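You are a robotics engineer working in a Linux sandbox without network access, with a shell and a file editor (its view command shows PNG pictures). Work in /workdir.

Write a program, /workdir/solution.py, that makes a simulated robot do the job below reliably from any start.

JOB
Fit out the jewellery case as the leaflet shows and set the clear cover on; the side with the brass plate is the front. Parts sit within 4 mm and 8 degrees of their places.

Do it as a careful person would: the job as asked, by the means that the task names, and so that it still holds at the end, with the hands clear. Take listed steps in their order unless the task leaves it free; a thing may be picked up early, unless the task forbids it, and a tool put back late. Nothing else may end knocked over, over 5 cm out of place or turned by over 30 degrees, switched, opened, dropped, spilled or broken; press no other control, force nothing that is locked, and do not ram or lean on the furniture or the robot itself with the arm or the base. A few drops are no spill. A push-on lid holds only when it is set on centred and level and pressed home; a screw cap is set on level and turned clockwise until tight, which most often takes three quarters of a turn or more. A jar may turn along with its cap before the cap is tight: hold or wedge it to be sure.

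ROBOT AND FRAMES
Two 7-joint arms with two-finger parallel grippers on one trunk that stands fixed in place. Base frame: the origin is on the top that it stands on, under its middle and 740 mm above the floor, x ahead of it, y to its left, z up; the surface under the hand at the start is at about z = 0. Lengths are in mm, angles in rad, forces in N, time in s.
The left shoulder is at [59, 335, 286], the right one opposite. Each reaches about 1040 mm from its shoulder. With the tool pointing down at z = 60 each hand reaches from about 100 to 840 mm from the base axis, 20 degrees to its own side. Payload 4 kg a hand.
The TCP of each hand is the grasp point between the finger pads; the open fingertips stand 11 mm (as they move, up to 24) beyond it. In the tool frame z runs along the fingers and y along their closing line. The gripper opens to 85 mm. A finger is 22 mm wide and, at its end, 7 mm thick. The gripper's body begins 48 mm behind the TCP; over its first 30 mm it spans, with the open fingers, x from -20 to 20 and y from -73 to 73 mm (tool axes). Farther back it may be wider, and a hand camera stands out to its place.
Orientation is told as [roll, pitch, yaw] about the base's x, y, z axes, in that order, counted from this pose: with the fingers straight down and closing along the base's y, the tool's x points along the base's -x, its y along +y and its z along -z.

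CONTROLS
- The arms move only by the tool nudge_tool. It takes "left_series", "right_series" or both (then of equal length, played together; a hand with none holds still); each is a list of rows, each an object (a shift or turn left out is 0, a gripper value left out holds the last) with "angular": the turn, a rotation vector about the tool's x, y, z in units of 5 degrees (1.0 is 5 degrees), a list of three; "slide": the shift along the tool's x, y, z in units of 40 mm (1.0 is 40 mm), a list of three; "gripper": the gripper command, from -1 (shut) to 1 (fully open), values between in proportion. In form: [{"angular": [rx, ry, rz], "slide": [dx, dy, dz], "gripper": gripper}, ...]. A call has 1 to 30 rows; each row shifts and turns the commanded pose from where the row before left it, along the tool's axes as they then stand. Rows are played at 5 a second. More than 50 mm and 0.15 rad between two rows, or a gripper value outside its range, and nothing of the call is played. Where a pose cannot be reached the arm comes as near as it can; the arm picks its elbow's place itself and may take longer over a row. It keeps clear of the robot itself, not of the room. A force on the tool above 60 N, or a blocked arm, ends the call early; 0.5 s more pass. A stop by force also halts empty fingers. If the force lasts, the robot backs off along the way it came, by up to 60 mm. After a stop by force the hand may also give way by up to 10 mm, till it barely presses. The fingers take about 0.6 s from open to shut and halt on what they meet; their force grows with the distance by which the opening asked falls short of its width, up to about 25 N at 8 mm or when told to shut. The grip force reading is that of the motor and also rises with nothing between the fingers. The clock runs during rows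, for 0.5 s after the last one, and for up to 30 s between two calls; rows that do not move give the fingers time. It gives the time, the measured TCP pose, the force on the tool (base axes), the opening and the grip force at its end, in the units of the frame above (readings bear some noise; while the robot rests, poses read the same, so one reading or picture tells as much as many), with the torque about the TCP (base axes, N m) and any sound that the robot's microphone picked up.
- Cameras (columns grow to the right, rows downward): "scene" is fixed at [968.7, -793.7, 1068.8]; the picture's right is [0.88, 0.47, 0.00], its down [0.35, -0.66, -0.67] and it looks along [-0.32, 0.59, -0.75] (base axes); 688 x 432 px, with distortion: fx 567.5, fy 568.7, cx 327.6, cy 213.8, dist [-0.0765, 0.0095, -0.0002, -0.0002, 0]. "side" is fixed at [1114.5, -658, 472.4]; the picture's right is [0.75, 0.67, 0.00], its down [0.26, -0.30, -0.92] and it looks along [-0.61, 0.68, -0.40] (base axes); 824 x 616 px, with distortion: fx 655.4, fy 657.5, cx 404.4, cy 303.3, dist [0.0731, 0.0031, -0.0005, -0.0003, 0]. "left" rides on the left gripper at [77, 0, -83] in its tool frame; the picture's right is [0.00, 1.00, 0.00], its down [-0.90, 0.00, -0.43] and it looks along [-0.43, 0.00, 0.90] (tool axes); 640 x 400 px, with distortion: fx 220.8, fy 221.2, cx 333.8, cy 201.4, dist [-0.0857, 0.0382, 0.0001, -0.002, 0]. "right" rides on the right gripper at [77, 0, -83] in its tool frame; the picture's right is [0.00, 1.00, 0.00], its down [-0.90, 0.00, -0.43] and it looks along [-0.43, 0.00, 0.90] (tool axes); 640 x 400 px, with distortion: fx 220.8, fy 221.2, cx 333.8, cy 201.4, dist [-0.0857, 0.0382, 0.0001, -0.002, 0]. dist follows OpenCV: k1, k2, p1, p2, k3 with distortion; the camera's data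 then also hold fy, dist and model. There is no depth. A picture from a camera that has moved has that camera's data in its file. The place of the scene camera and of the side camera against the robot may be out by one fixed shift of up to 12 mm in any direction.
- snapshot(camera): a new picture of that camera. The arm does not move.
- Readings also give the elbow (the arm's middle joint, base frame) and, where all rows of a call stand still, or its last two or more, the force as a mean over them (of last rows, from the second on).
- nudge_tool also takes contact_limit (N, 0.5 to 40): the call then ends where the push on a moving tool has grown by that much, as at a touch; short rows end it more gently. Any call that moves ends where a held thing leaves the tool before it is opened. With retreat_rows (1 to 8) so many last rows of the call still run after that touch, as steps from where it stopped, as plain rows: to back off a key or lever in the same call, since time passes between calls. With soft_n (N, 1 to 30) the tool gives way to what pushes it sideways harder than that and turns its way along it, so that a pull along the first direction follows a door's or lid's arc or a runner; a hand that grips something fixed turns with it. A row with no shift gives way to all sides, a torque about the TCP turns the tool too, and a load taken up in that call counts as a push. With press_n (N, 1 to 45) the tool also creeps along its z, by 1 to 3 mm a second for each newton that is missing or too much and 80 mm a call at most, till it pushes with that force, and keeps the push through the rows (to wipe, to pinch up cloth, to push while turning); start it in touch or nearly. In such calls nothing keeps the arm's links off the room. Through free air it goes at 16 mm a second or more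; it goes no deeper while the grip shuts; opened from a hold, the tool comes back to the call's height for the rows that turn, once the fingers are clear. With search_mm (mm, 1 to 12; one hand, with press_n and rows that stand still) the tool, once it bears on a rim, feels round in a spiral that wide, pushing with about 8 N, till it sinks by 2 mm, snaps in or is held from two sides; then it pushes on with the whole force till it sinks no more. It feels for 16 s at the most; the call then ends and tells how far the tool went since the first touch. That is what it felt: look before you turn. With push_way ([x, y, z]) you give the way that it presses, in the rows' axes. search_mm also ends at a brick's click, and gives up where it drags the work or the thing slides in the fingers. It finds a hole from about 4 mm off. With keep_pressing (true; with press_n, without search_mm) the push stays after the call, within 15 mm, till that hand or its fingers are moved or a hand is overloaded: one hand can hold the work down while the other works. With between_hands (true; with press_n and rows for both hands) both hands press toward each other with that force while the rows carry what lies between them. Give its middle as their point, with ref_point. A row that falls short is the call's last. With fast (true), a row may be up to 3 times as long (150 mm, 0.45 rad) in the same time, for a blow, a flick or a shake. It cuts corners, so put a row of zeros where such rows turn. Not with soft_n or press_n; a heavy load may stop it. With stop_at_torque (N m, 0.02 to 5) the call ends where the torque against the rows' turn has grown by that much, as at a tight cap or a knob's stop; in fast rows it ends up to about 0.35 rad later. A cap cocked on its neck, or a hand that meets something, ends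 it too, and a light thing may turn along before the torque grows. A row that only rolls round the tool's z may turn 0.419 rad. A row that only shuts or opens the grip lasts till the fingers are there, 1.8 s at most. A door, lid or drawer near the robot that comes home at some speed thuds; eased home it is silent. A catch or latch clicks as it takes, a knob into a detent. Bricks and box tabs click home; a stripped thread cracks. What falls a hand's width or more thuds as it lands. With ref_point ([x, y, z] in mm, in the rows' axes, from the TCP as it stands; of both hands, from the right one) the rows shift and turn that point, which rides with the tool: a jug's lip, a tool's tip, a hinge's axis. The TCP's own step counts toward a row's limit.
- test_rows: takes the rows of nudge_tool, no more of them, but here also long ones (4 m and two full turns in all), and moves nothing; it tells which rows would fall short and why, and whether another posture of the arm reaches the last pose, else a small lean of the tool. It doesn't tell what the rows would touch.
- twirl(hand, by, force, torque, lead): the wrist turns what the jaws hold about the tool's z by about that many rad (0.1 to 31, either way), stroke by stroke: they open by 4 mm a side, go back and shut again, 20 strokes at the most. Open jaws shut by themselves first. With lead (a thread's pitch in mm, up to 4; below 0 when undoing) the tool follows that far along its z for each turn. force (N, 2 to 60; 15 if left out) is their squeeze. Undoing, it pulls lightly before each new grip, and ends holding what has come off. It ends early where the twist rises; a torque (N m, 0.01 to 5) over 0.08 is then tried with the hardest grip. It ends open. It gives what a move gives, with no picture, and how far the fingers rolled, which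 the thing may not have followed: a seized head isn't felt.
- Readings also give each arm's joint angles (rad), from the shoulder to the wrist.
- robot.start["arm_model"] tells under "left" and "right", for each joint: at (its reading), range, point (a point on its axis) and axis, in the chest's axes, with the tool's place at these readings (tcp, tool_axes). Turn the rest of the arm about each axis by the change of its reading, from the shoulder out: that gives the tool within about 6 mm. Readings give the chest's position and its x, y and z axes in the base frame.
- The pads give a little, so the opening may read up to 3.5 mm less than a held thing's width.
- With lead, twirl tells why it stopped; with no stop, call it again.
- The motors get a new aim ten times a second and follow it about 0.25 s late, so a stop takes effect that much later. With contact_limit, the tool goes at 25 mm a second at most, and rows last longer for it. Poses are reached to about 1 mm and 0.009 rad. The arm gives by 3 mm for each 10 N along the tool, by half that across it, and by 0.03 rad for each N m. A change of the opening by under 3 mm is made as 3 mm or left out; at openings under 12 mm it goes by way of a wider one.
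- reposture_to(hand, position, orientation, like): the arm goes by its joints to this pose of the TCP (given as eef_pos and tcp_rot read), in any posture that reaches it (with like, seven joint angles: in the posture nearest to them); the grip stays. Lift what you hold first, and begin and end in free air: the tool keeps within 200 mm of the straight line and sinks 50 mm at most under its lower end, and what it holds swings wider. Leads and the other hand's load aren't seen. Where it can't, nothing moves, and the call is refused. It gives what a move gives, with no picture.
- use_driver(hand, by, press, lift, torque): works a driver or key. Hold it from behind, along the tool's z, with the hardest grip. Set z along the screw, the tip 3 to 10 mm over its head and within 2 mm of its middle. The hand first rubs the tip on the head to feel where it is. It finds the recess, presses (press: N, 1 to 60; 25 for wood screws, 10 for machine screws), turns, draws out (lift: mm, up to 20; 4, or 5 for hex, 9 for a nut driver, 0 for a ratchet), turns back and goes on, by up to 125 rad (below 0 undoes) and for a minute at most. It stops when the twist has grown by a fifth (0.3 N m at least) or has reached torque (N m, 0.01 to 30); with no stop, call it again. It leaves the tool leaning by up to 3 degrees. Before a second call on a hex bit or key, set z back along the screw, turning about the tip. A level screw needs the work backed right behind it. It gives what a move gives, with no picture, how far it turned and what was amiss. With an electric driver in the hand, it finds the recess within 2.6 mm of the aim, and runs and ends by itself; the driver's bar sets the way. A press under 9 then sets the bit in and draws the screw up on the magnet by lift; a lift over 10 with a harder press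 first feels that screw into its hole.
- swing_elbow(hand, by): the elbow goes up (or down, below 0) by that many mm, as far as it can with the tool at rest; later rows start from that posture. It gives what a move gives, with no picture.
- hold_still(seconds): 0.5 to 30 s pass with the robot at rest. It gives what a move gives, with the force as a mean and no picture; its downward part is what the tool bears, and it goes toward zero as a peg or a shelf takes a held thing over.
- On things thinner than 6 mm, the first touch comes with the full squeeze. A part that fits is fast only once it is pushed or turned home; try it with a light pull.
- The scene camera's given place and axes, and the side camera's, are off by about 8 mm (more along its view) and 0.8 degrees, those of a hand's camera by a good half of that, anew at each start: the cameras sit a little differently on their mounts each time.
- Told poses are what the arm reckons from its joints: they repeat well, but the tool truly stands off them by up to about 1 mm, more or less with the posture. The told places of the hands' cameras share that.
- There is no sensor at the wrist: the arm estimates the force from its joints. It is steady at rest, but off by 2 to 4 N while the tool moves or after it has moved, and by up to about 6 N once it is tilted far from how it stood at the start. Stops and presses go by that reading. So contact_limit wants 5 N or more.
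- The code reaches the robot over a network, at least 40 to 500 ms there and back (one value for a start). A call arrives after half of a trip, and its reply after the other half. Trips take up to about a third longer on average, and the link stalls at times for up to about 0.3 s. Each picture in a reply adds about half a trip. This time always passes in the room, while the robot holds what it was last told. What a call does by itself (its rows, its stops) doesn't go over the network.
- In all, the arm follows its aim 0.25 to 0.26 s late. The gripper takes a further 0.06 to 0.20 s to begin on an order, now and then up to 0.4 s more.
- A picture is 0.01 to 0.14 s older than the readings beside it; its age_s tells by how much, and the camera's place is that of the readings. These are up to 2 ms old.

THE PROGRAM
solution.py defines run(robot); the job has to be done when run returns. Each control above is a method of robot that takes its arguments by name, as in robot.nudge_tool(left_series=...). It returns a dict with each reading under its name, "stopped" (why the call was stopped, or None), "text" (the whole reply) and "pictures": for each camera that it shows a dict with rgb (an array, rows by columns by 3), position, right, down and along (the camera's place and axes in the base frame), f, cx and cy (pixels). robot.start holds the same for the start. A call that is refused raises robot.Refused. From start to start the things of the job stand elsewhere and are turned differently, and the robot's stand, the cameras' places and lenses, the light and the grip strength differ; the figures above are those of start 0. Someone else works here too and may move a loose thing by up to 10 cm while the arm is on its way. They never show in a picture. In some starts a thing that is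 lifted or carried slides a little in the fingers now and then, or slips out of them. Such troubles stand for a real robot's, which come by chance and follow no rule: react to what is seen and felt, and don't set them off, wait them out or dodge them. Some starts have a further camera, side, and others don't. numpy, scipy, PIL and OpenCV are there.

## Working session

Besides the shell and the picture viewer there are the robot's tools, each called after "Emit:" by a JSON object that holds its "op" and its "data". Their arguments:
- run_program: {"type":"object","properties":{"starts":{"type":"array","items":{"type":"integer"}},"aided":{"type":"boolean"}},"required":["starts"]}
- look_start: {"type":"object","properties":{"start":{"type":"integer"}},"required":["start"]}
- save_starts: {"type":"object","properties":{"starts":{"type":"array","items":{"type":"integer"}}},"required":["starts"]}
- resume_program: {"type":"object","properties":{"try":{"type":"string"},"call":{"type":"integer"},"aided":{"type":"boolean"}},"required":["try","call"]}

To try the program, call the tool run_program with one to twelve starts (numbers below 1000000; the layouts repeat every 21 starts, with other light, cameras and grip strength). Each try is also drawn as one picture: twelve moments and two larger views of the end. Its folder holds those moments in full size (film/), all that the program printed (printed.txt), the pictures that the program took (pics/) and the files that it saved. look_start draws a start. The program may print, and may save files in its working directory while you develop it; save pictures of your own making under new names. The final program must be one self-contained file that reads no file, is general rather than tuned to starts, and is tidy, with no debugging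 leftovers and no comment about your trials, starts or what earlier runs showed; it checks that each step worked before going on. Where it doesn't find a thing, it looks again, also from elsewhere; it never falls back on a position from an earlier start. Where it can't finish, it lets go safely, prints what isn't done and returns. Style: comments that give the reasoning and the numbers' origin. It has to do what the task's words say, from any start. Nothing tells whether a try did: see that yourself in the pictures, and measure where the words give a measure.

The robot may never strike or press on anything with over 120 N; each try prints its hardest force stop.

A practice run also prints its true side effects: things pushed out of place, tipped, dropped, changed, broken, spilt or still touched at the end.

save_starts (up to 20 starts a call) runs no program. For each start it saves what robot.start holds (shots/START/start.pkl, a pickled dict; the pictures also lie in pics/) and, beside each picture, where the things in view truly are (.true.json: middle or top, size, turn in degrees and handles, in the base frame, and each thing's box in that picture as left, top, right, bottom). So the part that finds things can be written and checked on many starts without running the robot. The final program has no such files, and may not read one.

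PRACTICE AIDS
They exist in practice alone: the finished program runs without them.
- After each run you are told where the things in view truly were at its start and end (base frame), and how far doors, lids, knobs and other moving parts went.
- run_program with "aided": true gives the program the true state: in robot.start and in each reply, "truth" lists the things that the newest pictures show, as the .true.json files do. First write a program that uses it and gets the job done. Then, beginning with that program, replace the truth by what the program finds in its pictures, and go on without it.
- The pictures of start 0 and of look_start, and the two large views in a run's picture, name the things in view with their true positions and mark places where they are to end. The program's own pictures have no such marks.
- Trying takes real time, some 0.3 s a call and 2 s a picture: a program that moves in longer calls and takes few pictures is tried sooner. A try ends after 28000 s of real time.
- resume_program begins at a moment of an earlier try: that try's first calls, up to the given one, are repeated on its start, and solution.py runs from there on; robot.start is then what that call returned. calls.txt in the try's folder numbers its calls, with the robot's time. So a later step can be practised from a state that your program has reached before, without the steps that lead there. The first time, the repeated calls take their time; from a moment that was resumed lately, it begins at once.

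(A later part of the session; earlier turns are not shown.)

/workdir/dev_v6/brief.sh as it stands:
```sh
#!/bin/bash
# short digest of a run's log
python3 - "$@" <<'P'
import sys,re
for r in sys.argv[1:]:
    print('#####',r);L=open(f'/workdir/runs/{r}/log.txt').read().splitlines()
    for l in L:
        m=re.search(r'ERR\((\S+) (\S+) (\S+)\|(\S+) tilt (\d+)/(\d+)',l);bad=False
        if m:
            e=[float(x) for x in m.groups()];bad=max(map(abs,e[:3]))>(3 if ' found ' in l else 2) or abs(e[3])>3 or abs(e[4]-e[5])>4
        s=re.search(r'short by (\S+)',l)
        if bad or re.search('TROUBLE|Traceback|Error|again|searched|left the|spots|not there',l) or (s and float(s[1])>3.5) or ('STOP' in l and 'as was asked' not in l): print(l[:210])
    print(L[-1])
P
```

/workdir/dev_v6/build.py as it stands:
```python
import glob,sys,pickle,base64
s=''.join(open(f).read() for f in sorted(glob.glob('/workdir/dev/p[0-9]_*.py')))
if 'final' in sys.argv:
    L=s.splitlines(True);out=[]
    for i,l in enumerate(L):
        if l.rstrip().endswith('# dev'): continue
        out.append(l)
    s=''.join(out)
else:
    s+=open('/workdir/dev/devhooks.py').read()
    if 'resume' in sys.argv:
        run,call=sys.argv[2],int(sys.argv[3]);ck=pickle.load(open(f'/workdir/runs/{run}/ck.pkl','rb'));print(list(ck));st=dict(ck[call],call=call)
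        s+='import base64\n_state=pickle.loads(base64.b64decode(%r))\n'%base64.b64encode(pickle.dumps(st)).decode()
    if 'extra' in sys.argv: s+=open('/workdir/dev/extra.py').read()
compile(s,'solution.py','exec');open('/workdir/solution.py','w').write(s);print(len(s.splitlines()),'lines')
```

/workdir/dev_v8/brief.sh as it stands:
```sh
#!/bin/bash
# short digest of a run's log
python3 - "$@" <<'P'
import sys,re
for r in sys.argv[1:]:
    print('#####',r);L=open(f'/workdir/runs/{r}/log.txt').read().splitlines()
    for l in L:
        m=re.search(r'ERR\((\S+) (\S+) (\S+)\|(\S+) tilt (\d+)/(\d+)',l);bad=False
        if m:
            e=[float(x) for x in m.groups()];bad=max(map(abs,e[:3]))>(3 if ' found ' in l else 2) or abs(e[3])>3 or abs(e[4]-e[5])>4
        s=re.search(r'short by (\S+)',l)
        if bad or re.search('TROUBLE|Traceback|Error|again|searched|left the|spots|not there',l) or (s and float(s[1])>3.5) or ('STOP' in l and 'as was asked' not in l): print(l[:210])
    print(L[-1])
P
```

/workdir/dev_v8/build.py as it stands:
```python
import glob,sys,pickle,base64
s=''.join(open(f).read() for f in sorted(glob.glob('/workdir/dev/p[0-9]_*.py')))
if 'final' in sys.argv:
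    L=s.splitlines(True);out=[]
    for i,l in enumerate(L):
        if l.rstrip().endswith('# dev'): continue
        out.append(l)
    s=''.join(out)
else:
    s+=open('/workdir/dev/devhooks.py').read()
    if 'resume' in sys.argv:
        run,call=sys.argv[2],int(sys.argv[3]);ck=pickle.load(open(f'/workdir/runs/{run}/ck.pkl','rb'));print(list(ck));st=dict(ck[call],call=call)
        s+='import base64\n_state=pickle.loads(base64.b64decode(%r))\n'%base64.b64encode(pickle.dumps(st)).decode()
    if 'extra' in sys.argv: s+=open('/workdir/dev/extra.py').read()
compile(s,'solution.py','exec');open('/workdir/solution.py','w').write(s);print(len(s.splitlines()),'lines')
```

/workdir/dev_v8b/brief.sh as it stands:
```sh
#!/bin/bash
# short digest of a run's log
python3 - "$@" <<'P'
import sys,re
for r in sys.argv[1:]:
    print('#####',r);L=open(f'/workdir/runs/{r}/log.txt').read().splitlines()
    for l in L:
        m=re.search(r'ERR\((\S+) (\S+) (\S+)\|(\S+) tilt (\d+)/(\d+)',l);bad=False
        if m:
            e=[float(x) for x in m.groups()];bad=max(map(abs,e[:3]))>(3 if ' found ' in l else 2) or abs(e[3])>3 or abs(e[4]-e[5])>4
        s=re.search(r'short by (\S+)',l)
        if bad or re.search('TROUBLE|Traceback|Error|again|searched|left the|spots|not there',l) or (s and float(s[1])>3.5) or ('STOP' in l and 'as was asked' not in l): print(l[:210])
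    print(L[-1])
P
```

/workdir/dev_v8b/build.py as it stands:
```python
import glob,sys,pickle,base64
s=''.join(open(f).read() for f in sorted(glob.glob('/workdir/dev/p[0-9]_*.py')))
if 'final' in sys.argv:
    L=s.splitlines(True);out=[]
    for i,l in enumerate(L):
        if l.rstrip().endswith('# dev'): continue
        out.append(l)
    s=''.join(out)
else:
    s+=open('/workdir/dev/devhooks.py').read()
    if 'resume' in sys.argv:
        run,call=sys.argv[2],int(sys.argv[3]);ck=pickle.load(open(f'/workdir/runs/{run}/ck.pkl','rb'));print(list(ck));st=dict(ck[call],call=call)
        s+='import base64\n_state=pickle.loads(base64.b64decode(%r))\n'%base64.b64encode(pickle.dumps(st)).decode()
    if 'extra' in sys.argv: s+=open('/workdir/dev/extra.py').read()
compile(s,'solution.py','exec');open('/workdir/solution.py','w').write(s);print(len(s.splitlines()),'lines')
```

```bash
cd /workdir; dev/brief.sh 029_start105 029_start106 029_start107 029_start108 029_start110 029_start111 029_start112 029_start113 029_start115 | grep -v "not there" | cut -c1-170 | head -90; python3 dev/build.py
```

```text
##### 029_start105
76 183s found short divider <495.4 232.4 20.1|7.0 0.1 -0.1> ERR(0 2 2|-0 tilt 7/0)
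472 991s STOP stopped in row 9 (left hand): the held thing left the tool <489.9 73.3 115.5|179.9 10.5 -59.0> 0.00 [ 1.1 -3.2  1.1] [389.2 282.9 544.1]
472 991s TROUBLE the left arm was stopped in row 9 (left hand): the held thing left the tool 
581 1244s end
##### 029_start106
78 192s found long divider <444.7 466.6 19.6|6.8 0.1 90.0> ERR(-0 2 2|0 tilt 7/0)
78 192s found short divider <595.8 379.3 18.0|-8.4 0.2 -0.1> ERR(1 -1 0|-0 tilt 8/0)
94 238s STOP stopped in row 3 (left hand): the held thing left the tool <445.4 491.3 133.8|179.8 0.0 89.6> 0.00 [ 0.4 -1.4 -0.3] [266.  340.2 652.9]
94 238s TROUBLE the left arm was stopped in row 3 (left hand): the held thing left the tool 
127 312s found long divider <444.2 468.1 18.9|6.7 0.2 89.9> ERR(-1 2 1|-0 tilt 7/0)
127 312s found short divider <595.8 429.1 18.7|-10.1 0.1 -0.3> ERR(1 -1 1|-0 tilt 10/0)
181 451s STOP stopped in row 4 (left hand): the held thing left the tool <580.6 334.6 95.7|-179.8 0.0 -27.9> 0.00 [-0.8 -0.8 -1.2] [337.  381.  599.1]
181 451s TROUBLE the left arm was stopped in row 4 (left hand): the held thing left the tool 
213 540s found short divider <595.4 429.6 18.7|-9.9 -0.1 -0.4> ERR(0 -0 1|-0 tilt 10/0)
343 834s STOP stopped in row 10 (right hand): the held thing left the tool <564.6 115.9 125.7|180.0 0.1 70.8> 0.00 [-0.3  0.6  1. ] [327.8 -82.  494.9]
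343 834s TROUBLE the right arm was stopped in row 10 (right hand): the held thing left the tool 
423 1017s STOP stopped in row 2 (left hand): the held thing left the tool <660.4 8.4 115.1|179.8 0.3 -90.9> 0.00 [ 1.  -0.5 -0.8] [426.  212.1 456.9]
423 1017s TROUBLE the left arm was stopped in row 2 (left hand): the held thing left the tool 
456 1103s found ring roll <661.6 -116.7 26.3|-4.8 -0.1 0.5> ERR(2 -1 1|0 tilt 5/0)
466 1139s   again <662.0 9.0 24.4|0.0 0.0 1.1> 0.63 ERR(1 1 -1|2 tilt 0/0)
661 1532s   again <711.0 579.3 23.3|2.8 -8.2 160.5> 0.69 ERR(-0 1 0|1 tilt 9/9)
729 1686s end
##### 029_start107
241 562s   again <558.5 -253.7 24.4|0.0 0.0 -91.3> 0.63 ERR(-2 0 -1|-1 tilt 0/0)
317 720s   again <513.9 -390.4 25.3|-1.2 0.4 16.7> 0.68 ERR(-1 1 0|-0 tilt 1/0)
356 812s   again <606.0 -347.3 23.9|2.9 11.8 19.4> 0.70 ERR(-1 1 1|-1 tilt 12/13)
539 1189s end
##### 029_start108
72 198s found short divider <596.2 378.1 19.5|-8.3 0.4 -0.2> ERR(1 -2 1|-0 tilt 8/0)
72 198s found ring roll <734.5 -128.8 15.8|15.0 3.5 71.8> ERR(1 -1 1|-0 tilt 15/90)
94 256s   miss <-1.3 0.1 13.8|0.1 0.0 -0.0> ERR(0 1 3|0 tilt 0/3)
96 260s   miss <-0.1 0.5 0.3|-0.0 0.0 -0.0> ERR(-0 0 3|0 tilt 0/3)
134 354s   inserted, short by 8.67 0.00 [0 0] [ 0.5  0.3 -0.3] 4.10
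136 384s   searched, short by -1.63 0.00 [2.9 1.1 3.8]
311 759s   again <681.0 -50.0 24.4|-0.0 -0.0 -98.8> 0.69 ERR(0 -2 -1|-2 tilt 0/0)
355 838s spots [[478. 468.] [638. -24.] [490. 434.] [652. -60.] [ 652. -102.] [606.  -8.] [446. 484.] [496. 390.] [486. 504.] [448. 448.] [664.   0.]]
380 887s inspect ring roll <638.4 -25.9 21.5|85.5 0.1 178.2> 0.75 was <639.1 -23.7 21.5|90.1 -0.2 180.0> ERR(0 -1 1|-1 tilt 85/90)
387 899s spots [[478. 468.] [490. 434.] [ 652. -104.] [496. 382.] [446. 486.] [486. 504.] [446. 450.]]
397 927s   in hand 0.96 moved <0.8 -0.0 0.0|0.0 0.3 0.2> ERR(-1 -1 1|-1 tilt 85/90)
418 976s   again <491.5 431.0 24.4|-0.0 0.0 150.2> 0.68 ERR(1 -0 -1|0 tilt 0/0)
425 990s STOP stopped in row 6 (left hand): the held thing left the tool <519.3 218.8 115.8|-179.6 -0.2 25.6> 0.00 [-0.3 -0.6  1.7] [282.9 238.9 631.2]
425 990s TROUBLE the left arm was stopped in row 6 (left hand): the held thing left the tool 
457 1068s found ring roll <493.7 250.1 54.7|-0.0 -0.0 -93.9> ERR(1 1 15|0 tilt 0/62)
466 1098s inspect ring roll <495.5 248.6 54.7|-0.0 -0.0 -84.8> 0.26 was <493.7 250.1 54.7|-0.0 -0.0 -93.9> ERR(2 -0 15|9 tilt 0/62)
466 1104s   again <493.0 248.4 39.8|0.6 62.5 -94.7> 0.67 ERR(0 -1 -0|-1 tilt 63/62)
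473 1119s spots [[478. 468.] [628. -56.] [624. -20.] [634. -92.] [492. 434.] [498. 398.] [446. 452.] [446. 488.] [484. 504.] [ 602. -110.] [654.   0.] [658. -36.]]
683 1543s end
##### 029_start110
72 190s found short divider <596.4 378.1 18.5|-9.5 0.3 -0.1> ERR(1 -2 1|-0 tilt 9/0)
72 190s found ring roll <668.3 -29.8 24.4|-0.0 -0.0 1.4> ERR(0 1 -1|-4 tilt 0/0)
312 666s spots [[476. 470.] [ 648. -156.] [490. 436.] [ 608. -164.] [656.  -8.] [496. 382.] [656. -52.] [ 658. -122.] [444. 454.] [446. 490.] [478. 506.] [666. -86.]]
392 828s   miss <0.4 -1.6 11.9|-0.1 0.1 -0.1> ERR(1 1 1|0 tilt 0/5)
394 831s   miss <0.3 -0.6 1.3|-0.0 0.1 -0.2> ERR(1 1 1|0 tilt 0/5)
504 1040s spots [[476. 466.] [616. -16.] [612. 540.] [492. 434.] [652. 540.] [650.  -4.] [498. 384.]]
594 1214s end
##### 029_start111
71 182s found short divider <544.4 231.2 19.3|5.1 0.4 -0.2> ERR(-1 1 1|-0 tilt 5/0)
71 182s found short divider <544.8 128.7 20.9|-5.6 0.2 -0.1> ERR(-0 -1 3|-0 tilt 6/0)
232 530s   again <562.4 -426.3 25.5|-0.3 0.1 88.2> 0.75 ERR(0 1 0|0 tilt 0/0)
417 885s inspect watch pillow <575.3 295.6 24.4|-0.0 0.0 66.4> 0.05 was <574.9 296.6 24.4|0.0 0.0 66.4> ERR(48 24 -1|-2 tilt 0/0)
417 888s   again <532.9 269.6 25.2|79.3 -41.3 42.1> 0.10 ERR(6 -2 0|-26 tilt 82/0)
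417 888s TROUBLE the watch pillow is not where it was 
560 1213s end
##### 029_start112
71 189s found long divider <443.5 464.8 19.9|7.9 0.3 90.0> ERR(-2 -0 2|-0 tilt 8/0)
71 189s found ring roll <743.2 -187.7 19.4|14.5 4.5 81.3> ERR(0 1 4|0 tilt 15/90)
337 751s inspect ring roll <744.1 -189.4 18.4|0.0 -0.0 80.7> 0.24 was <743.2 -187.7 19.4|14.5 4.5 81.3> ERR(1 -0 3|-0 tilt 0/90)
337 754s   again <743.7 -189.3 15.0|90.0 0.0 80.8> 0.86 ERR(1 -0 0|-0 tilt 90/90)
344 769s spots [[474. 470.] [646. -14.] [ 644. -156.] [488. 436.] [608.  -8.] [ 608. -162.] [ 656. -122.] [658. -60.] [494. 382.] [444. 490.] [442. 454.] [482. 506.]]
376 835s spots [[476. 470.] [646. -14.] [488. 436.] [608.  -8.] [494. 382.] [656. -48.] [ 656. -102.] [444. 486.] [482. 506.] [446. 450.]]
581 1257s end
##### 029_start113
71 210s found long divider <443.5 265.2 19.9|8.2 0.6 90.2> ERR(-2 0 2|0 tilt 8/0)
71 210s found short divider <595.6 231.3 19.2|6.0 -0.0 0.1> ERR(1 1 1|0 tilt 6/0)
104 312s   passing [0.83] <0.0 3.6 -0.0|-0.1 -0.0 -1.8> ERR(-3 -0 -0|-2 tilt 30/30)
318 840s   again <623.6 -379.5 24.4|-0.0 0.0 61.2> 0.68 ERR(1 -1 -1|0 tilt 0/0)
574 1412s end
##### 029_start115
526 1150s end
1873 lines
```

Emit:
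{"op": "run_program", "data": {"starts": [114,13,116,117,118,119,120,121,122,123,124,125], "aided": true}}

```text
start 114: the program ran to its end; ended at 909 s after 651 calls; force stops 0; side effects: none; picture: runs/030_start114/film.png
truly, at the start (base frame, mm): jewellery case middle [560.0, 208.0, 19.0], turned 178.0 degrees; long divider middle [445.0, 465.0, 18.0], turned 90.0 degrees; short divider middle [595.0, 380.0, 18.0], turned 180.0 degrees; short divider middle [595.0, 430.0, 18.0], turned 180.0 degrees; short divider middle [595.0, 480.0, 18.0], turned 180.0 degrees; ring roll middle [652.0, -183.0, 25.0], turned -163.0 degrees; ring roll middle [660.0, -116.0, 25.0], turned 180.0 degrees; ring roll middle [695.0, 18.0, 25.0], turned -178.0 degrees; ring roll middle [603.0, 26.0, 25.0], turned -36.0 degrees; watch pillow middle [642.0, 570.0, 25.0], turned 142.0 degrees; watch pillow middle [520.0, 547.0, 25.0], turned -107.0 degrees; ring cone middle [595.0, -85.0, 30.0], turned 180.0 degrees; case cover middle [482.0, -85.0, 47.0], turned 90.0 degrees; case leaflet middle [273.0, 216.0, 133.0], turned 93.0 degrees; divider rack middle [550.0, 465.0, 8.0], turned 90.0 degrees; cover board middle [550.0, -85.0, 3.0], turned 90.0 degrees
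truly, at the end (base frame, mm): jewellery case middle [569.0, 207.0, 19.0], turned 179.0 degrees; long divider middle [569.0, 207.0, 24.0], turned -1.0 degrees; short divider middle [620.0, 207.0, 24.0], turned 89.0 degrees; short divider middle [518.0, 208.0, 24.0], turned 89.0 degrees; short divider middle [569.0, 207.0, 24.0], turned 89.0 degrees; ring roll middle [492.0, 227.0, 31.0], turned 0.0 degrees; ring roll middle [494.0, 258.0, 31.0], turned 179.0 degrees; ring roll middle [595.0, 225.0, 31.0], turned 180.0 degrees; ring roll middle [596.0, 257.0, 31.0], turned 179.0 degrees; watch pillow middle [543.0, 174.0, 31.0], turned -1.0 degrees; watch pillow middle [646.0, 173.0, 31.0], turned 178.0 degrees; ring cone middle [646.0, 240.0, 36.0], turned 179.0 degrees; case cover middle [568.0, 207.0, 53.0], turned 179.0 degrees; blue jeans middle [369.0, 714.0, 40.0], its own corners (two of the hem, then the upper outer ends) [[500.0, 738.0, 45.0], [394.0, 814.0, 29.0], [290.0, 814.0, 6.0], [343.0, 716.0, 10.0]], the middle of its top edge [285.0, 729.0, 5.0], 22% lying open; purple t-shirt middle [375.0, -344.0, 40.0], its own corners (two of the hem, then the upper outer ends) [[379.0, -264.0, 6.0], [398.0, -339.0, 5.0], [277.0, -360.0, 5.0], [448.0, -284.0, 7.0]], the middle of its top edge [323.0, -434.0, 5.0], 17% lying open; orders basket middle [365.0, 715.0, 43.0], turned 180.0 degrees
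the left arm was stopped in row 5 (left hand): the held thing left the tool
the short divider could not be passed to the other hand
The case is fitted out and covered.

start 13: the program ran to its end; ended at 946 s after 594 calls; force stops 0; side effects: case roll1 on the floor; picture: runs/030_start13/film.png
truly, at the start (base frame, mm): jewellery case middle [543.0, 196.0, 19.0], turned 87.0 degrees; long divider middle [445.0, 465.0, 18.0], turned 90.0 degrees; short divider middle [595.0, 380.0, 18.0], turned 180.0 degrees; short divider middle [595.0, 430.0, 18.0], turned 180.0 degrees; short divider middle [595.0, 480.0, 18.0], turned 180.0 degrees; ring roll middle [698.0, -126.0, 25.0], turned 108.0 degrees; ring roll middle [607.0, -204.0, 25.0], turned 108.0 degrees; ring roll middle [660.0, -54.0, 25.0], turned 90.0 degrees; ring roll middle [620.0, 18.0, 25.0], turned 50.0 degrees; watch pillow middle [655.0, 569.0, 25.0], turned -79.0 degrees; watch pillow middle [571.0, 533.0, 25.0], turned 47.0 degrees; ring cone middle [601.0, -130.0, 30.0], turned 11.0 degrees; case cover middle [482.0, -85.0, 47.0], turned 90.0 degrees; case leaflet middle [272.0, 231.0, 133.0], turned 94.0 degrees; cover board middle [550.0, -85.0, 3.0], turned 90.0 degrees; purple t-shirt middle [375.0, -344.0, 40.0], its own corners (two of the hem, then the upper outer ends) [[379.0, -264.0, 6.0], [398.0, -339.0, 5.0], [277.0, -360.0, 5.0], [448.0, -284.0, 7.0]], the middle of its top edge [323.0, -434.0, 5.0], 17% lying open
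truly, at the end (base frame, mm): jewellery case middle [544.0, 196.0, 19.0], turned 87.0 degrees; long divider middle [544.0, 196.0, 24.0], turned -93.0 degrees; short divider middle [544.0, 196.0, 24.0], turned 177.0 degrees; short divider middle [541.0, 145.0, 24.0], turned 177.0 degrees; short divider middle [547.0, 247.0, 24.0], turned 177.0 degrees; ring roll middle [597.0, 269.0, 31.0], turned -94.0 degrees; ring roll middle [1310.0, 30.0, -725.0], turned -140.0 degrees; ring roll middle [560.0, 169.0, 31.0], turned 86.0 degrees; ring roll middle [592.0, 168.0, 31.0], turned 87.0 degrees; watch pillow middle [655.0, 568.0, 25.0], turned -79.0 degrees; watch pillow middle [571.0, 535.0, 25.0], turned 47.0 degrees; ring cone middle [601.0, -130.0, 30.0], turned 11.0 degrees; case cover middle [482.0, -85.0, 47.0], turned 90.0 degrees; blue jeans middle [369.0, 714.0, 40.0], its own corners (two of the hem, then the upper outer ends) [[500.0, 738.0, 45.0], [394.0, 814.0, 29.0], [290.0, 814.0, 6.0], [343.0, 716.0, 10.0]], the middle of its top edge [285.0, 729.0, 5.0], 22% lying open; purple t-shirt middle [375.0, -344.0, 40.0], its own corners (two of the hem, then the upper outer ends) [[379.0, -264.0, 6.0], [398.0, -339.0, 5.0], [277.0, -360.0, 5.0], [448.0, -284.0, 7.0]], the middle of its top edge [323.0, -434.0, 5.0], 17% lying open; orders basket middle [365.0, 715.0, 43.0], turned 180.0 degrees
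the left arm was stopped in row 2 (left hand): the held thing left the tool
no ring roll is to be seen
no ring roll is to be seen
no ring roll is to be seen
no ring roll is to be seen
no ring roll is to be seen
no ring roll is to be seen
no ring roll is to be seen
Not in place: ring roll, ring cone, watch pillow, watch pillow, cover.

start 116: the program ran to its end; ended at 1200 s after 833 calls; force stops 0; side effects: none; picture: runs/030_start116/film.png
truly, at the start (base frame, mm): jewellery case middle [525.0, -9.0, 19.0], turned 90.0 degrees; long divider middle [345.0, 265.0, 18.0], turned 90.0 degrees; short divider middle [495.0, 180.0, 18.0], turned -180.0 degrees; short divider middle [495.0, 230.0, 18.0], turned -180.0 degrees; short divider middle [495.0, 280.0, 18.0], turned -180.0 degrees; ring roll middle [604.0, -420.0, 21.0], turned 93.0 degrees; ring roll middle [533.0, -367.0, 25.0], turned 44.0 degrees; ring roll middle [568.0, -242.0, 25.0], turned 91.0 degrees; ring roll middle [511.0, -182.0, 25.0], turned -30.0 degrees; watch pillow middle [510.0, 356.0, 25.0], turned -24.0 degrees; watch pillow middle [404.0, 341.0, 25.0], turned -76.0 degrees; ring cone middle [503.0, -274.0, 30.0], turned -179.0 degrees; case cover middle [390.0, -276.0, 47.0], turned 91.0 degrees; cover board middle [458.0, -275.0, 3.0], turned 91.0 degrees; divider rack middle [450.0, 265.0, 8.0], turned 90.0 degrees; case leaflet middle [168.0, -12.0, 133.0], turned 93.0 degrees
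truly, at the end (base frame, mm): jewellery case middle [524.0, -16.0, 19.0], turned 91.0 degrees; long divider middle [524.0, -16.0, 24.0], turned 91.0 degrees; short divider middle [523.0, 34.0, 24.0], turned -179.0 degrees; short divider middle [525.0, -67.0, 24.0], turned -179.0 degrees; short divider middle [524.0, -16.0, 24.0], turned -179.0 degrees; ring roll middle [541.0, 60.0, 31.0], turned 91.0 degrees; ring roll middle [572.0, 61.0, 31.0], turned 92.0 degrees; ring roll middle [574.0, -40.0, 31.0], turned 91.0 degrees; ring roll middle [543.0, -41.0, 31.0], turned -89.0 degrees; watch pillow middle [492.0, -95.0, 31.0], turned -89.0 degrees; watch pillow middle [489.0, 9.0, 31.0], turned -89.0 degrees; ring cone middle [560.0, -93.0, 36.0], turned -89.0 degrees; case cover middle [526.0, -16.0, 53.0], turned 91.0 degrees; purple t-shirt middle [275.0, -544.0, 40.0], its own corners (two of the hem, then the upper outer ends) [[279.0, -464.0, 6.0], [298.0, -539.0, 5.0], [177.0, -560.0, 5.0], [348.0, -483.0, 7.0]], the middle of its top edge [223.0, -634.0, 5.0], 17% lying open; blue jeans middle [269.0, 515.0, 40.0], its own corners (two of the hem, then the upper outer ends) [[400.0, 538.0, 45.0], [294.0, 614.0, 29.0], [190.0, 614.0, 6.0], [243.0, 516.0, 10.0]], the middle of its top edge [185.0, 529.0, 5.0], 22% lying open; orders basket middle [265.0, 515.0, 43.0], turned -180.0 degrees
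the right arm was stopped in row 9 (right hand): the held thing left the tool
the right hand bears on something
the right arm was stopped in row 7 (right hand): the held thing left the tool
the right arm was stopped in row 7 (right hand): the held thing left the tool
The case is fitted out and covered.

start 117: the program ran to its end; ended at 788 s after 601 calls; force stops 0; side effects: none; picture: runs/030_start117/film.png
truly, at the start (base frame, mm): jewellery case middle [533.0, 205.0, 19.0], turned 13.0 degrees; long divider middle [443.0, 457.0, 18.0], turned 90.0 degrees; short divider middle [593.0, 371.0, 18.0], turned 180.0 degrees; short divider middle [593.0, 421.0, 18.0], turned 180.0 degrees; short divider middle [593.0, 471.0, 18.0], turned 180.0 degrees; ring roll middle [660.0, -178.0, 25.0], turned 90.0 degrees; ring roll middle [660.0, -116.0, 25.0], turned 180.0 degrees; ring roll middle [599.0, 15.0, 25.0], turned 132.0 degrees; ring roll middle [742.0, 13.0, 15.0], turned -90.0 degrees; watch pillow middle [693.0, 549.0, 25.0], turned -156.0 degrees; watch pillow middle [561.0, 553.0, 25.0], turned -124.0 degrees; ring cone middle [595.0, -85.0, 30.0], turned 180.0 degrees; case cover middle [482.0, -85.0, 47.0], turned 90.0 degrees; purple t-shirt middle [375.0, -344.0, 40.0], its own corners (two of the hem, then the upper outer ends) [[379.0, -264.0, 6.0], [398.0, -339.0, 5.0], [277.0, -360.0, 5.0], [448.0, -283.0, 7.0]], the middle of its top edge [323.0, -434.0, 5.0], 17% lying open; divider rack middle [548.0, 456.0, 8.0], turned 90.0 degrees; returns basket middle [365.0, -335.0, 43.0], turned 180.0 degrees
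truly, at the end (base frame, mm): jewellery case middle [530.0, 205.0, 19.0], turned 14.0 degrees; long divider middle [530.0, 205.0, 24.0], turned 14.0 degrees; short divider middle [530.0, 205.0, 24.0], turned 104.0 degrees; short divider middle [481.0, 192.0, 24.0], turned 104.0 degrees; short divider middle [579.0, 217.0, 24.0], turned 103.0 degrees; ring roll middle [509.0, 181.0, 31.0], turned -167.0 degrees; ring roll middle [616.0, 175.0, 31.0], turned -166.0 degrees; ring roll middle [517.0, 150.0, 31.0], turned 13.0 degrees; ring roll middle [609.0, 206.0, 31.0], turned -166.0 degrees; watch pillow middle [548.0, 243.0, 31.0], turned -167.0 degrees; watch pillow middle [449.0, 219.0, 31.0], turned -166.0 degrees; ring cone middle [464.0, 154.0, 36.0], turned -166.0 degrees; case cover middle [530.0, 205.0, 53.0], turned -167.0 degrees; blue jeans middle [369.0, 715.0, 40.0], its own corners (two of the hem, then the upper outer ends) [[500.0, 738.0, 45.0], [394.0, 814.0, 29.0], [290.0, 814.0, 6.0], [343.0, 716.0, 10.0]], the middle of its top edge [285.0, 729.0, 5.0], 22% lying open; purple t-shirt middle [375.0, -344.0, 40.0], its own corners (two of the hem, then the upper outer ends) [[379.0, -264.0, 6.0], [398.0, -339.0, 5.0], [277.0, -360.0, 5.0], [448.0, -283.0, 7.0]], the middle of its top edge [323.0, -434.0, 5.0], 17% lying open; orders basket middle [365.0, 715.0, 43.0], turned -180.0 degrees
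The case is fitted out and covered.

start 118: the program ran to its end; ended at 877 s after 627 calls; force stops 0; side effects: none; picture: runs/030_start118/film.png
truly, at the start (base frame, mm): jewellery case middle [543.0, 196.0, 19.0], turned 87.0 degrees; long divider middle [445.0, 465.0, 18.0], turned 90.0 degrees; short divider middle [595.0, 380.0, 18.0], turned 180.0 degrees; short divider middle [595.0, 430.0, 18.0], turned 180.0 degrees; short divider middle [595.0, 480.0, 18.0], turned 180.0 degrees; ring roll middle [698.0, -126.0, 25.0], turned 108.0 degrees; ring roll middle [607.0, -204.0, 25.0], turned 108.0 degrees; ring roll middle [660.0, -54.0, 25.0], turned 90.0 degrees; ring roll middle [620.0, 18.0, 25.0], turned 50.0 degrees; watch pillow middle [655.0, 569.0, 25.0], turned -79.0 degrees; watch pillow middle [571.0, 533.0, 25.0], turned 47.0 degrees; ring cone middle [601.0, -130.0, 30.0], turned 11.0 degrees; case cover middle [482.0, -85.0, 47.0], turned 90.0 degrees; case leaflet middle [272.0, 231.0, 133.0], turned 94.0 degrees; purple t-shirt middle [375.0, -344.0, 40.0], its own corners (two of the hem, then the upper outer ends) [[379.0, -264.0, 6.0], [398.0, -339.0, 5.0], [277.0, -360.0, 5.0], [448.0, -284.0, 7.0]], the middle of its top edge [323.0, -434.0, 5.0], 17% lying open; divider rack middle [550.0, 465.0, 8.0], turned 90.0 degrees
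truly, at the end (base frame, mm): jewellery case middle [545.0, 189.0, 19.0], turned 87.0 degrees; long divider middle [545.0, 189.0, 24.0], turned -93.0 degrees; short divider middle [545.0, 189.0, 24.0], turned 177.0 degrees; short divider middle [543.0, 139.0, 24.0], turned 177.0 degrees; short divider middle [548.0, 240.0, 24.0], turned 177.0 degrees; ring roll middle [599.0, 264.0, 31.0], turned 87.0 degrees; ring roll middle [567.0, 265.0, 31.0], turned 87.0 degrees; ring roll middle [562.0, 164.0, 31.0], turned 87.0 degrees; ring roll middle [593.0, 161.0, 31.0], turned 87.0 degrees; watch pillow middle [507.0, 115.0, 31.0], turned -93.0 degrees; watch pillow middle [514.0, 216.0, 31.0], turned 88.0 degrees; ring cone middle [575.0, 112.0, 36.0], turned 87.0 degrees; case cover middle [546.0, 189.0, 53.0], turned 87.0 degrees; blue jeans middle [369.0, 714.0, 40.0], its own corners (two of the hem, then the upper outer ends) [[500.0, 738.0, 45.0], [394.0, 814.0, 29.0], [290.0, 814.0, 6.0], [343.0, 716.0, 10.0]], the middle of its top edge [285.0, 729.0, 5.0], 22% lying open; purple t-shirt middle [375.0, -344.0, 40.0], its own corners (two of the hem, then the upper outer ends) [[379.0, -264.0, 6.0], [398.0, -339.0, 5.0], [277.0, -360.0, 5.0], [448.0, -284.0, 7.0]], the middle of its top edge [323.0, -434.0, 5.0], 17% lying open; orders basket middle [365.0, 715.0, 43.0], turned 180.0 degrees
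the left arm was stopped in row 8 (left hand): the force on the tool changed by as much as was asked
The case is fitted out and covered.

start 119: the program ran to its end; ended at 853 s after 599 calls; force stops 0; side effects: none; picture: runs/030_start119/film.png
truly, at the start (base frame, mm): jewellery case middle [491.0, 3.0, 19.0], turned 94.0 degrees; long divider middle [345.0, 265.0, 18.0], turned 90.0 degrees; short divider middle [495.0, 180.0, 18.0], turned 180.0 degrees; short divider middle [495.0, 230.0, 18.0], turned 180.0 degrees; short divider middle [495.0, 280.0, 18.0], turned 180.0 degrees; ring roll middle [543.0, -375.0, 25.0], turned -90.0 degrees; ring roll middle [560.0, -316.0, 25.0], turned 180.0 degrees; ring roll middle [560.0, -254.0, 25.0], turned 90.0 degrees; ring roll middle [559.0, -156.0, 24.0], turned -127.0 degrees; watch pillow middle [584.0, 346.0, 25.0], turned -58.0 degrees; watch pillow middle [396.0, 334.0, 25.0], turned -137.0 degrees; ring cone middle [495.0, -285.0, 30.0], turned 180.0 degrees; case cover middle [382.0, -285.0, 47.0], turned 90.0 degrees; divider rack middle [450.0, 265.0, 8.0], turned 90.0 degrees; cover board middle [450.0, -285.0, 3.0], turned 90.0 degrees; case leaflet middle [172.0, -5.0, 133.0], turned 91.0 degrees
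truly, at the end (base frame, mm): jewellery case middle [491.0, 3.0, 19.0], turned 94.0 degrees; long divider middle [491.0, 3.0, 24.0], turned 94.0 degrees; short divider middle [488.0, 54.0, 24.0], turned -176.0 degrees; short divider middle [494.0, -47.0, 24.0], turned -177.0 degrees; short divider middle [491.0, 3.0, 24.0], turned -176.0 degrees; ring roll middle [542.0, -18.0, 31.0], turned -87.0 degrees; ring roll middle [510.0, -21.0, 31.0], turned 94.0 degrees; ring roll middle [535.0, 83.0, 31.0], turned 94.0 degrees; ring roll middle [504.0, 82.0, 31.0], turned -87.0 degrees; watch pillow middle [463.0, -74.0, 31.0], turned -86.0 degrees; watch pillow middle [455.0, 26.0, 31.0], turned -86.0 degrees; ring cone middle [530.0, -71.0, 36.0], turned -86.0 degrees; case cover middle [491.0, 3.0, 53.0], turned 94.0 degrees; purple t-shirt middle [275.0, -544.0, 40.0], its own corners (two of the hem, then the upper outer ends) [[279.0, -464.0, 6.0], [298.0, -539.0, 5.0], [177.0, -560.0, 5.0], [348.0, -484.0, 7.0]], the middle of its top edge [223.0, -634.0, 5.0], 17% lying open; blue jeans middle [269.0, 514.0, 40.0], its own corners (two of the hem, then the upper outer ends) [[400.0, 538.0, 45.0], [294.0, 614.0, 29.0], [190.0, 614.0, 6.0], [243.0, 516.0, 10.0]], the middle of its top edge [185.0, 529.0, 5.0], 22% lying open; orders basket middle [265.0, 515.0, 43.0], turned 180.0 degrees
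truly, parts that move: pink card box right back ear turns from 90 (shut) to 0 (open) degrees: 0 at the start, 0 to 0 on the way, 0 at the end; pink card box right lid wing turns from 90 (shut) to 0 (open) degrees: 0 at the start, 0 to 0 on the way, 0 at the end; pink card box right front ear turns from 90 (shut) to 0 (open) degrees: -0 at the start, -0 to -0 on the way, -0 at the end; pink card box right side turns from 90 (shut) to 0 (open) degrees: 0 at the start, 0 to 0 on the way, 0 at the end
the right hand bears on something
the ring roll slipped out of the fingers
The case is fitted out and covered.

start 120: the program ran to its end; ended at 755 s after 525 calls; force stops 0; side effects: none; picture: runs/030_start120/film.png
truly, at the start (base frame, mm): jewellery case middle [585.0, 199.0, 19.0], turned 163.0 degrees; long divider middle [445.0, 465.0, 18.0], turned 90.0 degrees; short divider middle [595.0, 380.0, 18.0], turned -180.0 degrees; short divider middle [595.0, 430.0, 18.0], turned -180.0 degrees; short divider middle [595.0, 480.0, 18.0], turned -180.0 degrees; ring roll middle [611.0, -177.0, 25.0], turned -62.0 degrees; ring roll middle [660.0, -116.0, 25.0], turned 180.0 degrees; ring roll middle [660.0, -54.0, 25.0], turned 90.0 degrees; ring roll middle [661.0, 50.0, 23.0], turned -74.0 degrees; watch pillow middle [626.0, 540.0, 25.0], turned -124.0 degrees; watch pillow middle [519.0, 540.0, 25.0], turned 143.0 degrees; ring cone middle [679.0, -197.0, 30.0], turned -22.0 degrees; case cover middle [482.0, -85.0, 47.0], turned 90.0 degrees; case leaflet middle [275.0, 238.0, 133.0], turned 92.0 degrees; cover board middle [550.0, -85.0, 3.0], turned 90.0 degrees; divider rack middle [550.0, 465.0, 8.0], turned 90.0 degrees
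truly, at the end (base frame, mm): jewellery case middle [592.0, 198.0, 19.0], turned 164.0 degrees; long divider middle [592.0, 197.0, 24.0], turned -16.0 degrees; short divider middle [641.0, 183.0, 24.0], turned -106.0 degrees; short divider middle [592.0, 197.0, 24.0], turned -106.0 degrees; short divider middle [543.0, 212.0, 24.0], turned -107.0 degrees; ring roll middle [532.0, 266.0, 31.0], turned -17.0 degrees; ring roll middle [523.0, 236.0, 31.0], turned 163.0 degrees; ring roll middle [621.0, 208.0, 31.0], turned 163.0 degrees; ring roll middle [631.0, 237.0, 31.0], turned -17.0 degrees; watch pillow middle [557.0, 173.0, 31.0], turned 163.0 degrees; watch pillow middle [657.0, 143.0, 31.0], turned -16.0 degrees; ring cone middle [675.0, 209.0, 36.0], turned -16.0 degrees; case cover middle [592.0, 198.0, 53.0], turned 163.0 degrees; blue jeans middle [369.0, 715.0, 40.0], its own corners (two of the hem, then the upper outer ends) [[500.0, 738.0, 45.0], [394.0, 814.0, 29.0], [290.0, 814.0, 6.0], [343.0, 716.0, 10.0]], the middle of its top edge [285.0, 729.0, 5.0], 22% lying open; purple t-shirt middle [375.0, -344.0, 40.0], its own corners (two of the hem, then the upper outer ends) [[379.0, -264.0, 6.0], [398.0, -339.0, 5.0], [277.0, -360.0, 5.0], [448.0, -283.0, 7.0]], the middle of its top edge [323.0, -434.0, 5.0], 17% lying open; orders basket middle [365.0, 715.0, 43.0], turned -180.0 degrees
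The case is fitted out and covered.

start 121: the program ran to its end; ended at 1103 s after 639 calls; force stops 0; side effects: none; picture: runs/030_start121/film.png
truly, at the start (base frame, mm): jewellery case middle [519.0, -25.0, 19.0], turned -171.0 degrees; long divider middle [445.0, 265.0, 18.0], turned 90.0 degrees; short divider middle [595.0, 180.0, 18.0], turned 180.0 degrees; short divider middle [595.0, 230.0, 18.0], turned 180.0 degrees; short divider middle [595.0, 280.0, 18.0], turned 180.0 degrees; ring roll middle [615.0, -395.0, 25.0], turned -39.0 degrees; ring roll middle [675.0, -298.0, 25.0], turned 99.0 degrees; ring roll middle [697.0, -240.0, 25.0], turned 9.0 degrees; ring roll middle [660.0, -192.0, 25.0], turned 180.0 degrees; watch pillow middle [617.0, 330.0, 25.0], turned -1.0 degrees; watch pillow middle [550.0, 350.0, 25.0], turned 90.0 degrees; ring cone middle [595.0, -285.0, 30.0], turned 180.0 degrees; case cover middle [482.0, -285.0, 47.0], turned 90.0 degrees; cover board middle [550.0, -285.0, 3.0], turned 90.0 degrees; divider rack middle [550.0, 265.0, 8.0], turned 90.0 degrees; case leaflet middle [272.0, -88.0, 133.0], turned 92.0 degrees
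truly, at the end (base frame, mm): jewellery case middle [527.0, -26.0, 19.0], turned -170.0 degrees; long divider middle [527.0, -26.0, 24.0], turned -170.0 degrees; short divider middle [577.0, -18.0, 24.0], turned 100.0 degrees; short divider middle [477.0, -35.0, 24.0], turned 99.0 degrees; short divider middle [527.0, -26.0, 24.0], turned 100.0 degrees; ring roll middle [549.0, -3.0, 31.0], turned 9.0 degrees; ring roll middle [544.0, 27.0, 31.0], turned -171.0 degrees; ring roll middle [449.0, -20.0, 31.0], turned -170.0 degrees; ring roll middle [444.0, 10.0, 31.0], turned -170.0 degrees; watch pillow middle [506.0, -63.0, 31.0], turned -171.0 degrees; watch pillow middle [609.0, -47.0, 31.0], turned 10.0 degrees; ring cone middle [597.0, 19.0, 36.0], turned -170.0 degrees; case cover middle [528.0, -26.0, 53.0], turned -171.0 degrees; purple t-shirt middle [375.0, -544.0, 40.0], its own corners (two of the hem, then the upper outer ends) [[379.0, -464.0, 6.0], [398.0, -539.0, 5.0], [277.0, -560.0, 5.0], [448.0, -484.0, 7.0]], the middle of its top edge [323.0, -634.0, 5.0], 17% lying open; blue jeans middle [369.0, 514.0, 40.0], its own corners (two of the hem, then the upper outer ends) [[500.0, 538.0, 45.0], [394.0, 614.0, 29.0], [290.0, 614.0, 6.0], [343.0, 516.0, 10.0]], the middle of its top edge [285.0, 529.0, 5.0], 22% lying open; returns basket middle [365.0, -535.0, 43.0], turned 180.0 degrees
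truly, parts that move: pink card box right lid wing turns from 90 (shut) to 0 (open) degrees: 0 at the start, 0 to 0 on the way, 0 at the end; pink card box right back ear turns from 90 (shut) to 0 (open) degrees: 0 at the start, 0 to 0 on the way, 0 at the end; pink card box right front ear turns from 90 (shut) to 0 (open) degrees: -0 at the start, -0 to -0 on the way, -0 at the end; pink card box right side turns from 90 (shut) to 0 (open) degrees: 0 at the start, 0 to 0 on the way, 0 at the end
the left arm was stopped in row 2 (left hand): the held thing left the tool
The case is fitted out and covered.

start 122: the program ran to its end; ended at 747 s after 547 calls; force stops 0; side effects: none; picture: runs/030_start122/film.png
truly, at the start (base frame, mm): jewellery case middle [548.0, 205.0, 19.0], turned 92.0 degrees; long divider middle [445.0, 465.0, 18.0], turned 90.0 degrees; short divider middle [595.0, 380.0, 18.0], turned -180.0 degrees; short divider middle [595.0, 430.0, 18.0], turned -180.0 degrees; short divider middle [595.0, 480.0, 18.0], turned -180.0 degrees; ring roll middle [705.0, -176.0, 24.0], turned 38.0 degrees; ring roll middle [600.0, -175.0, 25.0], turned 32.0 degrees; ring roll middle [660.0, -54.0, 25.0], turned 90.0 degrees; ring roll middle [650.0, 53.0, 22.0], turned -160.0 degrees; watch pillow middle [677.0, 562.0, 25.0], turned 28.0 degrees; watch pillow middle [504.0, 559.0, 25.0], turned 74.0 degrees; ring cone middle [595.0, -85.0, 30.0], turned 180.0 degrees; case cover middle [482.0, -85.0, 47.0], turned 90.0 degrees; case leaflet middle [279.0, 213.0, 133.0], turned 89.0 degrees; divider rack middle [550.0, 465.0, 8.0], turned 90.0 degrees; cover board middle [550.0, -85.0, 3.0], turned 90.0 degrees
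truly, at the end (base frame, mm): jewellery case middle [550.0, 203.0, 19.0], turned 92.0 degrees; long divider middle [550.0, 203.0, 24.0], turned -88.0 degrees; short divider middle [550.0, 203.0, 24.0], turned -178.0 degrees; short divider middle [551.0, 152.0, 24.0], turned -179.0 degrees; short divider middle [549.0, 254.0, 24.0], turned -179.0 degrees; ring roll middle [567.0, 281.0, 31.0], turned 92.0 degrees; ring roll middle [597.0, 281.0, 31.0], turned 92.0 degrees; ring roll middle [569.0, 178.0, 31.0], turned 92.0 degrees; ring roll middle [600.0, 179.0, 31.0], turned -88.0 degrees; watch pillow middle [519.0, 126.0, 31.0], turned 92.0 degrees; watch pillow middle [516.0, 229.0, 31.0], turned 91.0 degrees; ring cone middle [586.0, 128.0, 36.0], turned -89.0 degrees; case cover middle [550.0, 203.0, 53.0], turned 92.0 degrees; blue jeans middle [369.0, 715.0, 40.0], its own corners (two of the hem, then the upper outer ends) [[500.0, 738.0, 45.0], [394.0, 814.0, 29.0], [290.0, 814.0, 6.0], [343.0, 716.0, 10.0]], the middle of its top edge [285.0, 729.0, 5.0], 22% lying open; purple t-shirt middle [375.0, -344.0, 40.0], its own corners (two of the hem, then the upper outer ends) [[379.0, -264.0, 6.0], [398.0, -339.0, 5.0], [277.0, -360.0, 5.0], [448.0, -283.0, 7.0]], the middle of its top edge [323.0, -434.0, 5.0], 17% lying open; orders basket middle [365.0, 715.0, 43.0], turned -180.0 degrees
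The case is fitted out and covered.

start 123: the program ran to its end; ended at 997 s after 694 calls; force stops 0; side effects: none; picture: runs/030_start123/film.png
truly, at the start (base frame, mm): jewellery case middle [472.0, -50.0, 19.0], turned 89.0 degrees; long divider middle [345.0, 215.0, 18.0], turned 90.0 degrees; short divider middle [495.0, 130.0, 18.0], turned 180.0 degrees; short divider middle [495.0, 180.0, 18.0], turned 180.0 degrees; short divider middle [495.0, 230.0, 18.0], turned 180.0 degrees; ring roll middle [587.0, -421.0, 25.0], turned 90.0 degrees; ring roll middle [525.0, -324.0, 25.0], turned 62.0 degrees; ring roll middle [586.0, -297.0, 25.0], turned 90.0 degrees; ring roll middle [541.0, -224.0, 25.0], turned -135.0 degrees; watch pillow middle [550.0, 300.0, 25.0], turned 90.0 degrees; watch pillow middle [402.0, 284.0, 25.0], turned -138.0 degrees; ring cone middle [527.0, -394.0, 30.0], turned 1.0 degrees; case cover middle [408.0, -329.0, 47.0], turned 90.0 degrees; divider rack middle [450.0, 215.0, 8.0], turned 90.0 degrees; cover board middle [476.0, -329.0, 3.0], turned 90.0 degrees; case leaflet middle [167.0, 13.0, 133.0], turned 89.0 degrees
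truly, at the end (base frame, mm): jewellery case middle [472.0, -57.0, 19.0], turned 89.0 degrees; long divider middle [472.0, -57.0, 24.0], turned 89.0 degrees; short divider middle [472.0, -6.0, 24.0], turned 179.0 degrees; short divider middle [471.0, -108.0, 24.0], turned 179.0 degrees; short divider middle [472.0, -57.0, 24.0], turned 180.0 degrees; ring roll middle [489.0, -82.0, 31.0], turned 89.0 degrees; ring roll middle [522.0, 20.0, 31.0], turned 89.0 degrees; ring roll middle [521.0, -82.0, 31.0], turned 89.0 degrees; ring roll middle [491.0, 20.0, 31.0], turned -91.0 degrees; watch pillow middle [436.0, -133.0, 31.0], turned 90.0 degrees; watch pillow middle [439.0, -32.0, 31.0], turned -90.0 degrees; ring cone middle [504.0, -133.0, 36.0], turned 89.0 degrees; case cover middle [473.0, -56.0, 53.0], turned 89.0 degrees; purple t-shirt middle [275.0, -594.0, 40.0], its own corners (two of the hem, then the upper outer ends) [[279.0, -514.0, 6.0], [298.0, -589.0, 5.0], [177.0, -610.0, 5.0], [348.0, -533.0, 7.0]], the middle of its top edge [223.0, -684.0, 5.0], 17% lying open; blue jeans middle [269.0, 465.0, 40.0], its own corners (two of the hem, then the upper outer ends) [[400.0, 488.0, 45.0], [294.0, 564.0, 29.0], [190.0, 564.0, 6.0], [243.0, 466.0, 10.0]], the middle of its top edge [185.0, 479.0, 5.0], 22% lying open; returns basket middle [265.0, -585.0, 43.0], turned 180.0 degrees
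the left arm was stopped in row 2 (left hand): the held thing left the tool
the right arm was stopped in row 3 (right hand): the held thing left the tool
the cover did not go in
The case is fitted out and covered.

start 124: the program ran to its end; ended at 856 s after 568 calls; force stops 0; side effects: none; picture: runs/030_start124/film.png
truly, at the start (base frame, mm): jewellery case middle [496.0, -9.0, 19.0], turned 85.0 degrees; long divider middle [445.0, 265.0, 18.0], turned 90.0 degrees; short divider middle [595.0, 180.0, 18.0], turned 180.0 degrees; short divider middle [595.0, 230.0, 18.0], turned 180.0 degrees; short divider middle [595.0, 280.0, 18.0], turned 180.0 degrees; ring roll middle [642.0, -394.0, 25.0], turned -167.0 degrees; ring roll middle [665.0, -302.0, 25.0], turned 98.0 degrees; ring roll middle [688.0, -237.0, 25.0], turned -53.0 degrees; ring roll middle [660.0, -148.0, 23.0], turned 46.0 degrees; watch pillow middle [650.0, 350.0, 25.0], turned 90.0 degrees; watch pillow middle [550.0, 350.0, 25.0], turned 90.0 degrees; ring cone middle [595.0, -285.0, 30.0], turned 180.0 degrees; case cover middle [482.0, -285.0, 47.0], turned 90.0 degrees; cover board middle [550.0, -285.0, 3.0], turned 90.0 degrees; case leaflet middle [272.0, -45.0, 133.0], turned 87.0 degrees; divider rack middle [550.0, 265.0, 8.0], turned 90.0 degrees
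truly, at the end (base frame, mm): jewellery case middle [495.0, -14.0, 19.0], turned 86.0 degrees; long divider middle [495.0, -14.0, 24.0], turned -94.0 degrees; short divider middle [499.0, 37.0, 24.0], turned 176.0 degrees; short divider middle [491.0, -65.0, 24.0], turned 176.0 degrees; short divider middle [495.0, -14.0, 24.0], turned 176.0 degrees; ring roll middle [551.0, 59.0, 31.0], turned -94.0 degrees; ring roll middle [542.0, -42.0, 31.0], turned 86.0 degrees; ring roll middle [511.0, -40.0, 31.0], turned -94.0 degrees; ring roll middle [519.0, 62.0, 31.0], turned 86.0 degrees; watch pillow middle [456.0, -87.0, 31.0], turned 86.0 degrees; watch pillow middle [464.0, 13.0, 31.0], turned 85.0 degrees; ring cone middle [523.0, -92.0, 36.0], turned -94.0 degrees; case cover middle [495.0, -14.0, 53.0], turned 85.0 degrees; purple t-shirt middle [375.0, -544.0, 40.0], its own corners (two of the hem, then the upper outer ends) [[379.0, -464.0, 6.0], [398.0, -539.0, 5.0], [277.0, -560.0, 5.0], [448.0, -484.0, 7.0]], the middle of its top edge [323.0, -634.0, 5.0], 17% lying open; blue jeans middle [369.0, 514.0, 40.0], its own corners (two of the hem, then the upper outer ends) [[500.0, 538.0, 45.0], [394.0, 614.0, 29.0], [290.0, 614.0, 6.0], [343.0, 516.0, 10.0]], the middle of its top edge [285.0, 529.0, 5.0], 22% lying open; returns basket middle [365.0, -535.0, 43.0], turned 180.0 degrees
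The case is fitted out and covered.

start 125: the program ran to its end; ended at 699 s after 512 calls; force stops 0; side effects: none; picture: runs/030_start125/film.png
truly, at the start (base frame, mm): jewellery case middle [513.0, -9.0, 19.0], turned 95.0 degrees; long divider middle [345.0, 265.0, 18.0], turned 90.0 degrees; short divider middle [495.0, 180.0, 18.0], turned -180.0 degrees; short divider middle [495.0, 230.0, 18.0], turned -180.0 degrees; short divider middle [495.0, 280.0, 18.0], turned -180.0 degrees; ring roll middle [595.0, -344.0, 25.0], turned 93.0 degrees; ring roll middle [506.0, -371.0, 25.0], turned -122.0 degrees; ring roll middle [599.0, -233.0, 25.0], turned -111.0 degrees; ring roll middle [530.0, -184.0, 25.0], turned -72.0 degrees; watch pillow middle [613.0, 392.0, 22.0], turned -171.0 degrees; watch pillow middle [468.0, 332.0, 25.0], turned -98.0 degrees; ring cone middle [505.0, -277.0, 30.0], turned 179.0 degrees; case cover middle [392.0, -275.0, 47.0], turned 89.0 degrees; divider rack middle [450.0, 265.0, 8.0], turned 90.0 degrees; cover board middle [460.0, -276.0, 3.0], turned 89.0 degrees; case leaflet middle [177.0, -2.0, 133.0], turned 90.0 degrees
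truly, at the end (base frame, mm): jewellery case middle [514.0, -15.0, 19.0], turned 95.0 degrees; long divider middle [514.0, -15.0, 24.0], turned 95.0 degrees; short divider middle [509.0, 36.0, 24.0], turned -175.0 degrees; short divider middle [519.0, -65.0, 24.0], turned -175.0 degrees; short divider middle [514.0, -15.0, 24.0], turned -175.0 degrees; ring roll middle [535.0, -38.0, 31.0], turned 95.0 degrees; ring roll middle [556.0, 66.0, 31.0], turned -85.0 degrees; ring roll middle [526.0, 63.0, 31.0], turned -85.0 degrees; ring roll middle [566.0, -36.0, 31.0], turned -85.0 degrees; watch pillow middle [479.0, 7.0, 31.0], turned -82.0 degrees; watch pillow middle [488.0, -93.0, 31.0], turned -85.0 degrees; ring cone middle [554.0, -88.0, 36.0], turned -85.0 degrees; case cover middle [515.0, -15.0, 53.0], turned 95.0 degrees; purple t-shirt middle [275.0, -544.0, 40.0], its own corners (two of the hem, then the upper outer ends) [[279.0, -464.0, 6.0], [298.0, -539.0, 5.0], [177.0, -560.0, 5.0], [348.0, -483.0, 7.0]], the middle of its top edge [223.0, -634.0, 5.0], 17% lying open; blue jeans middle [269.0, 515.0, 40.0], its own corners (two of the hem, then the upper outer ends) [[400.0, 538.0, 45.0], [294.0, 614.0, 29.0], [190.0, 614.0, 6.0], [243.0, 516.0, 10.0]], the middle of its top edge [185.0, 529.0, 5.0], 22% lying open; returns basket middle [265.0, -535.0, 43.0], turned 180.0 degrees
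The case is fitted out and covered.
```

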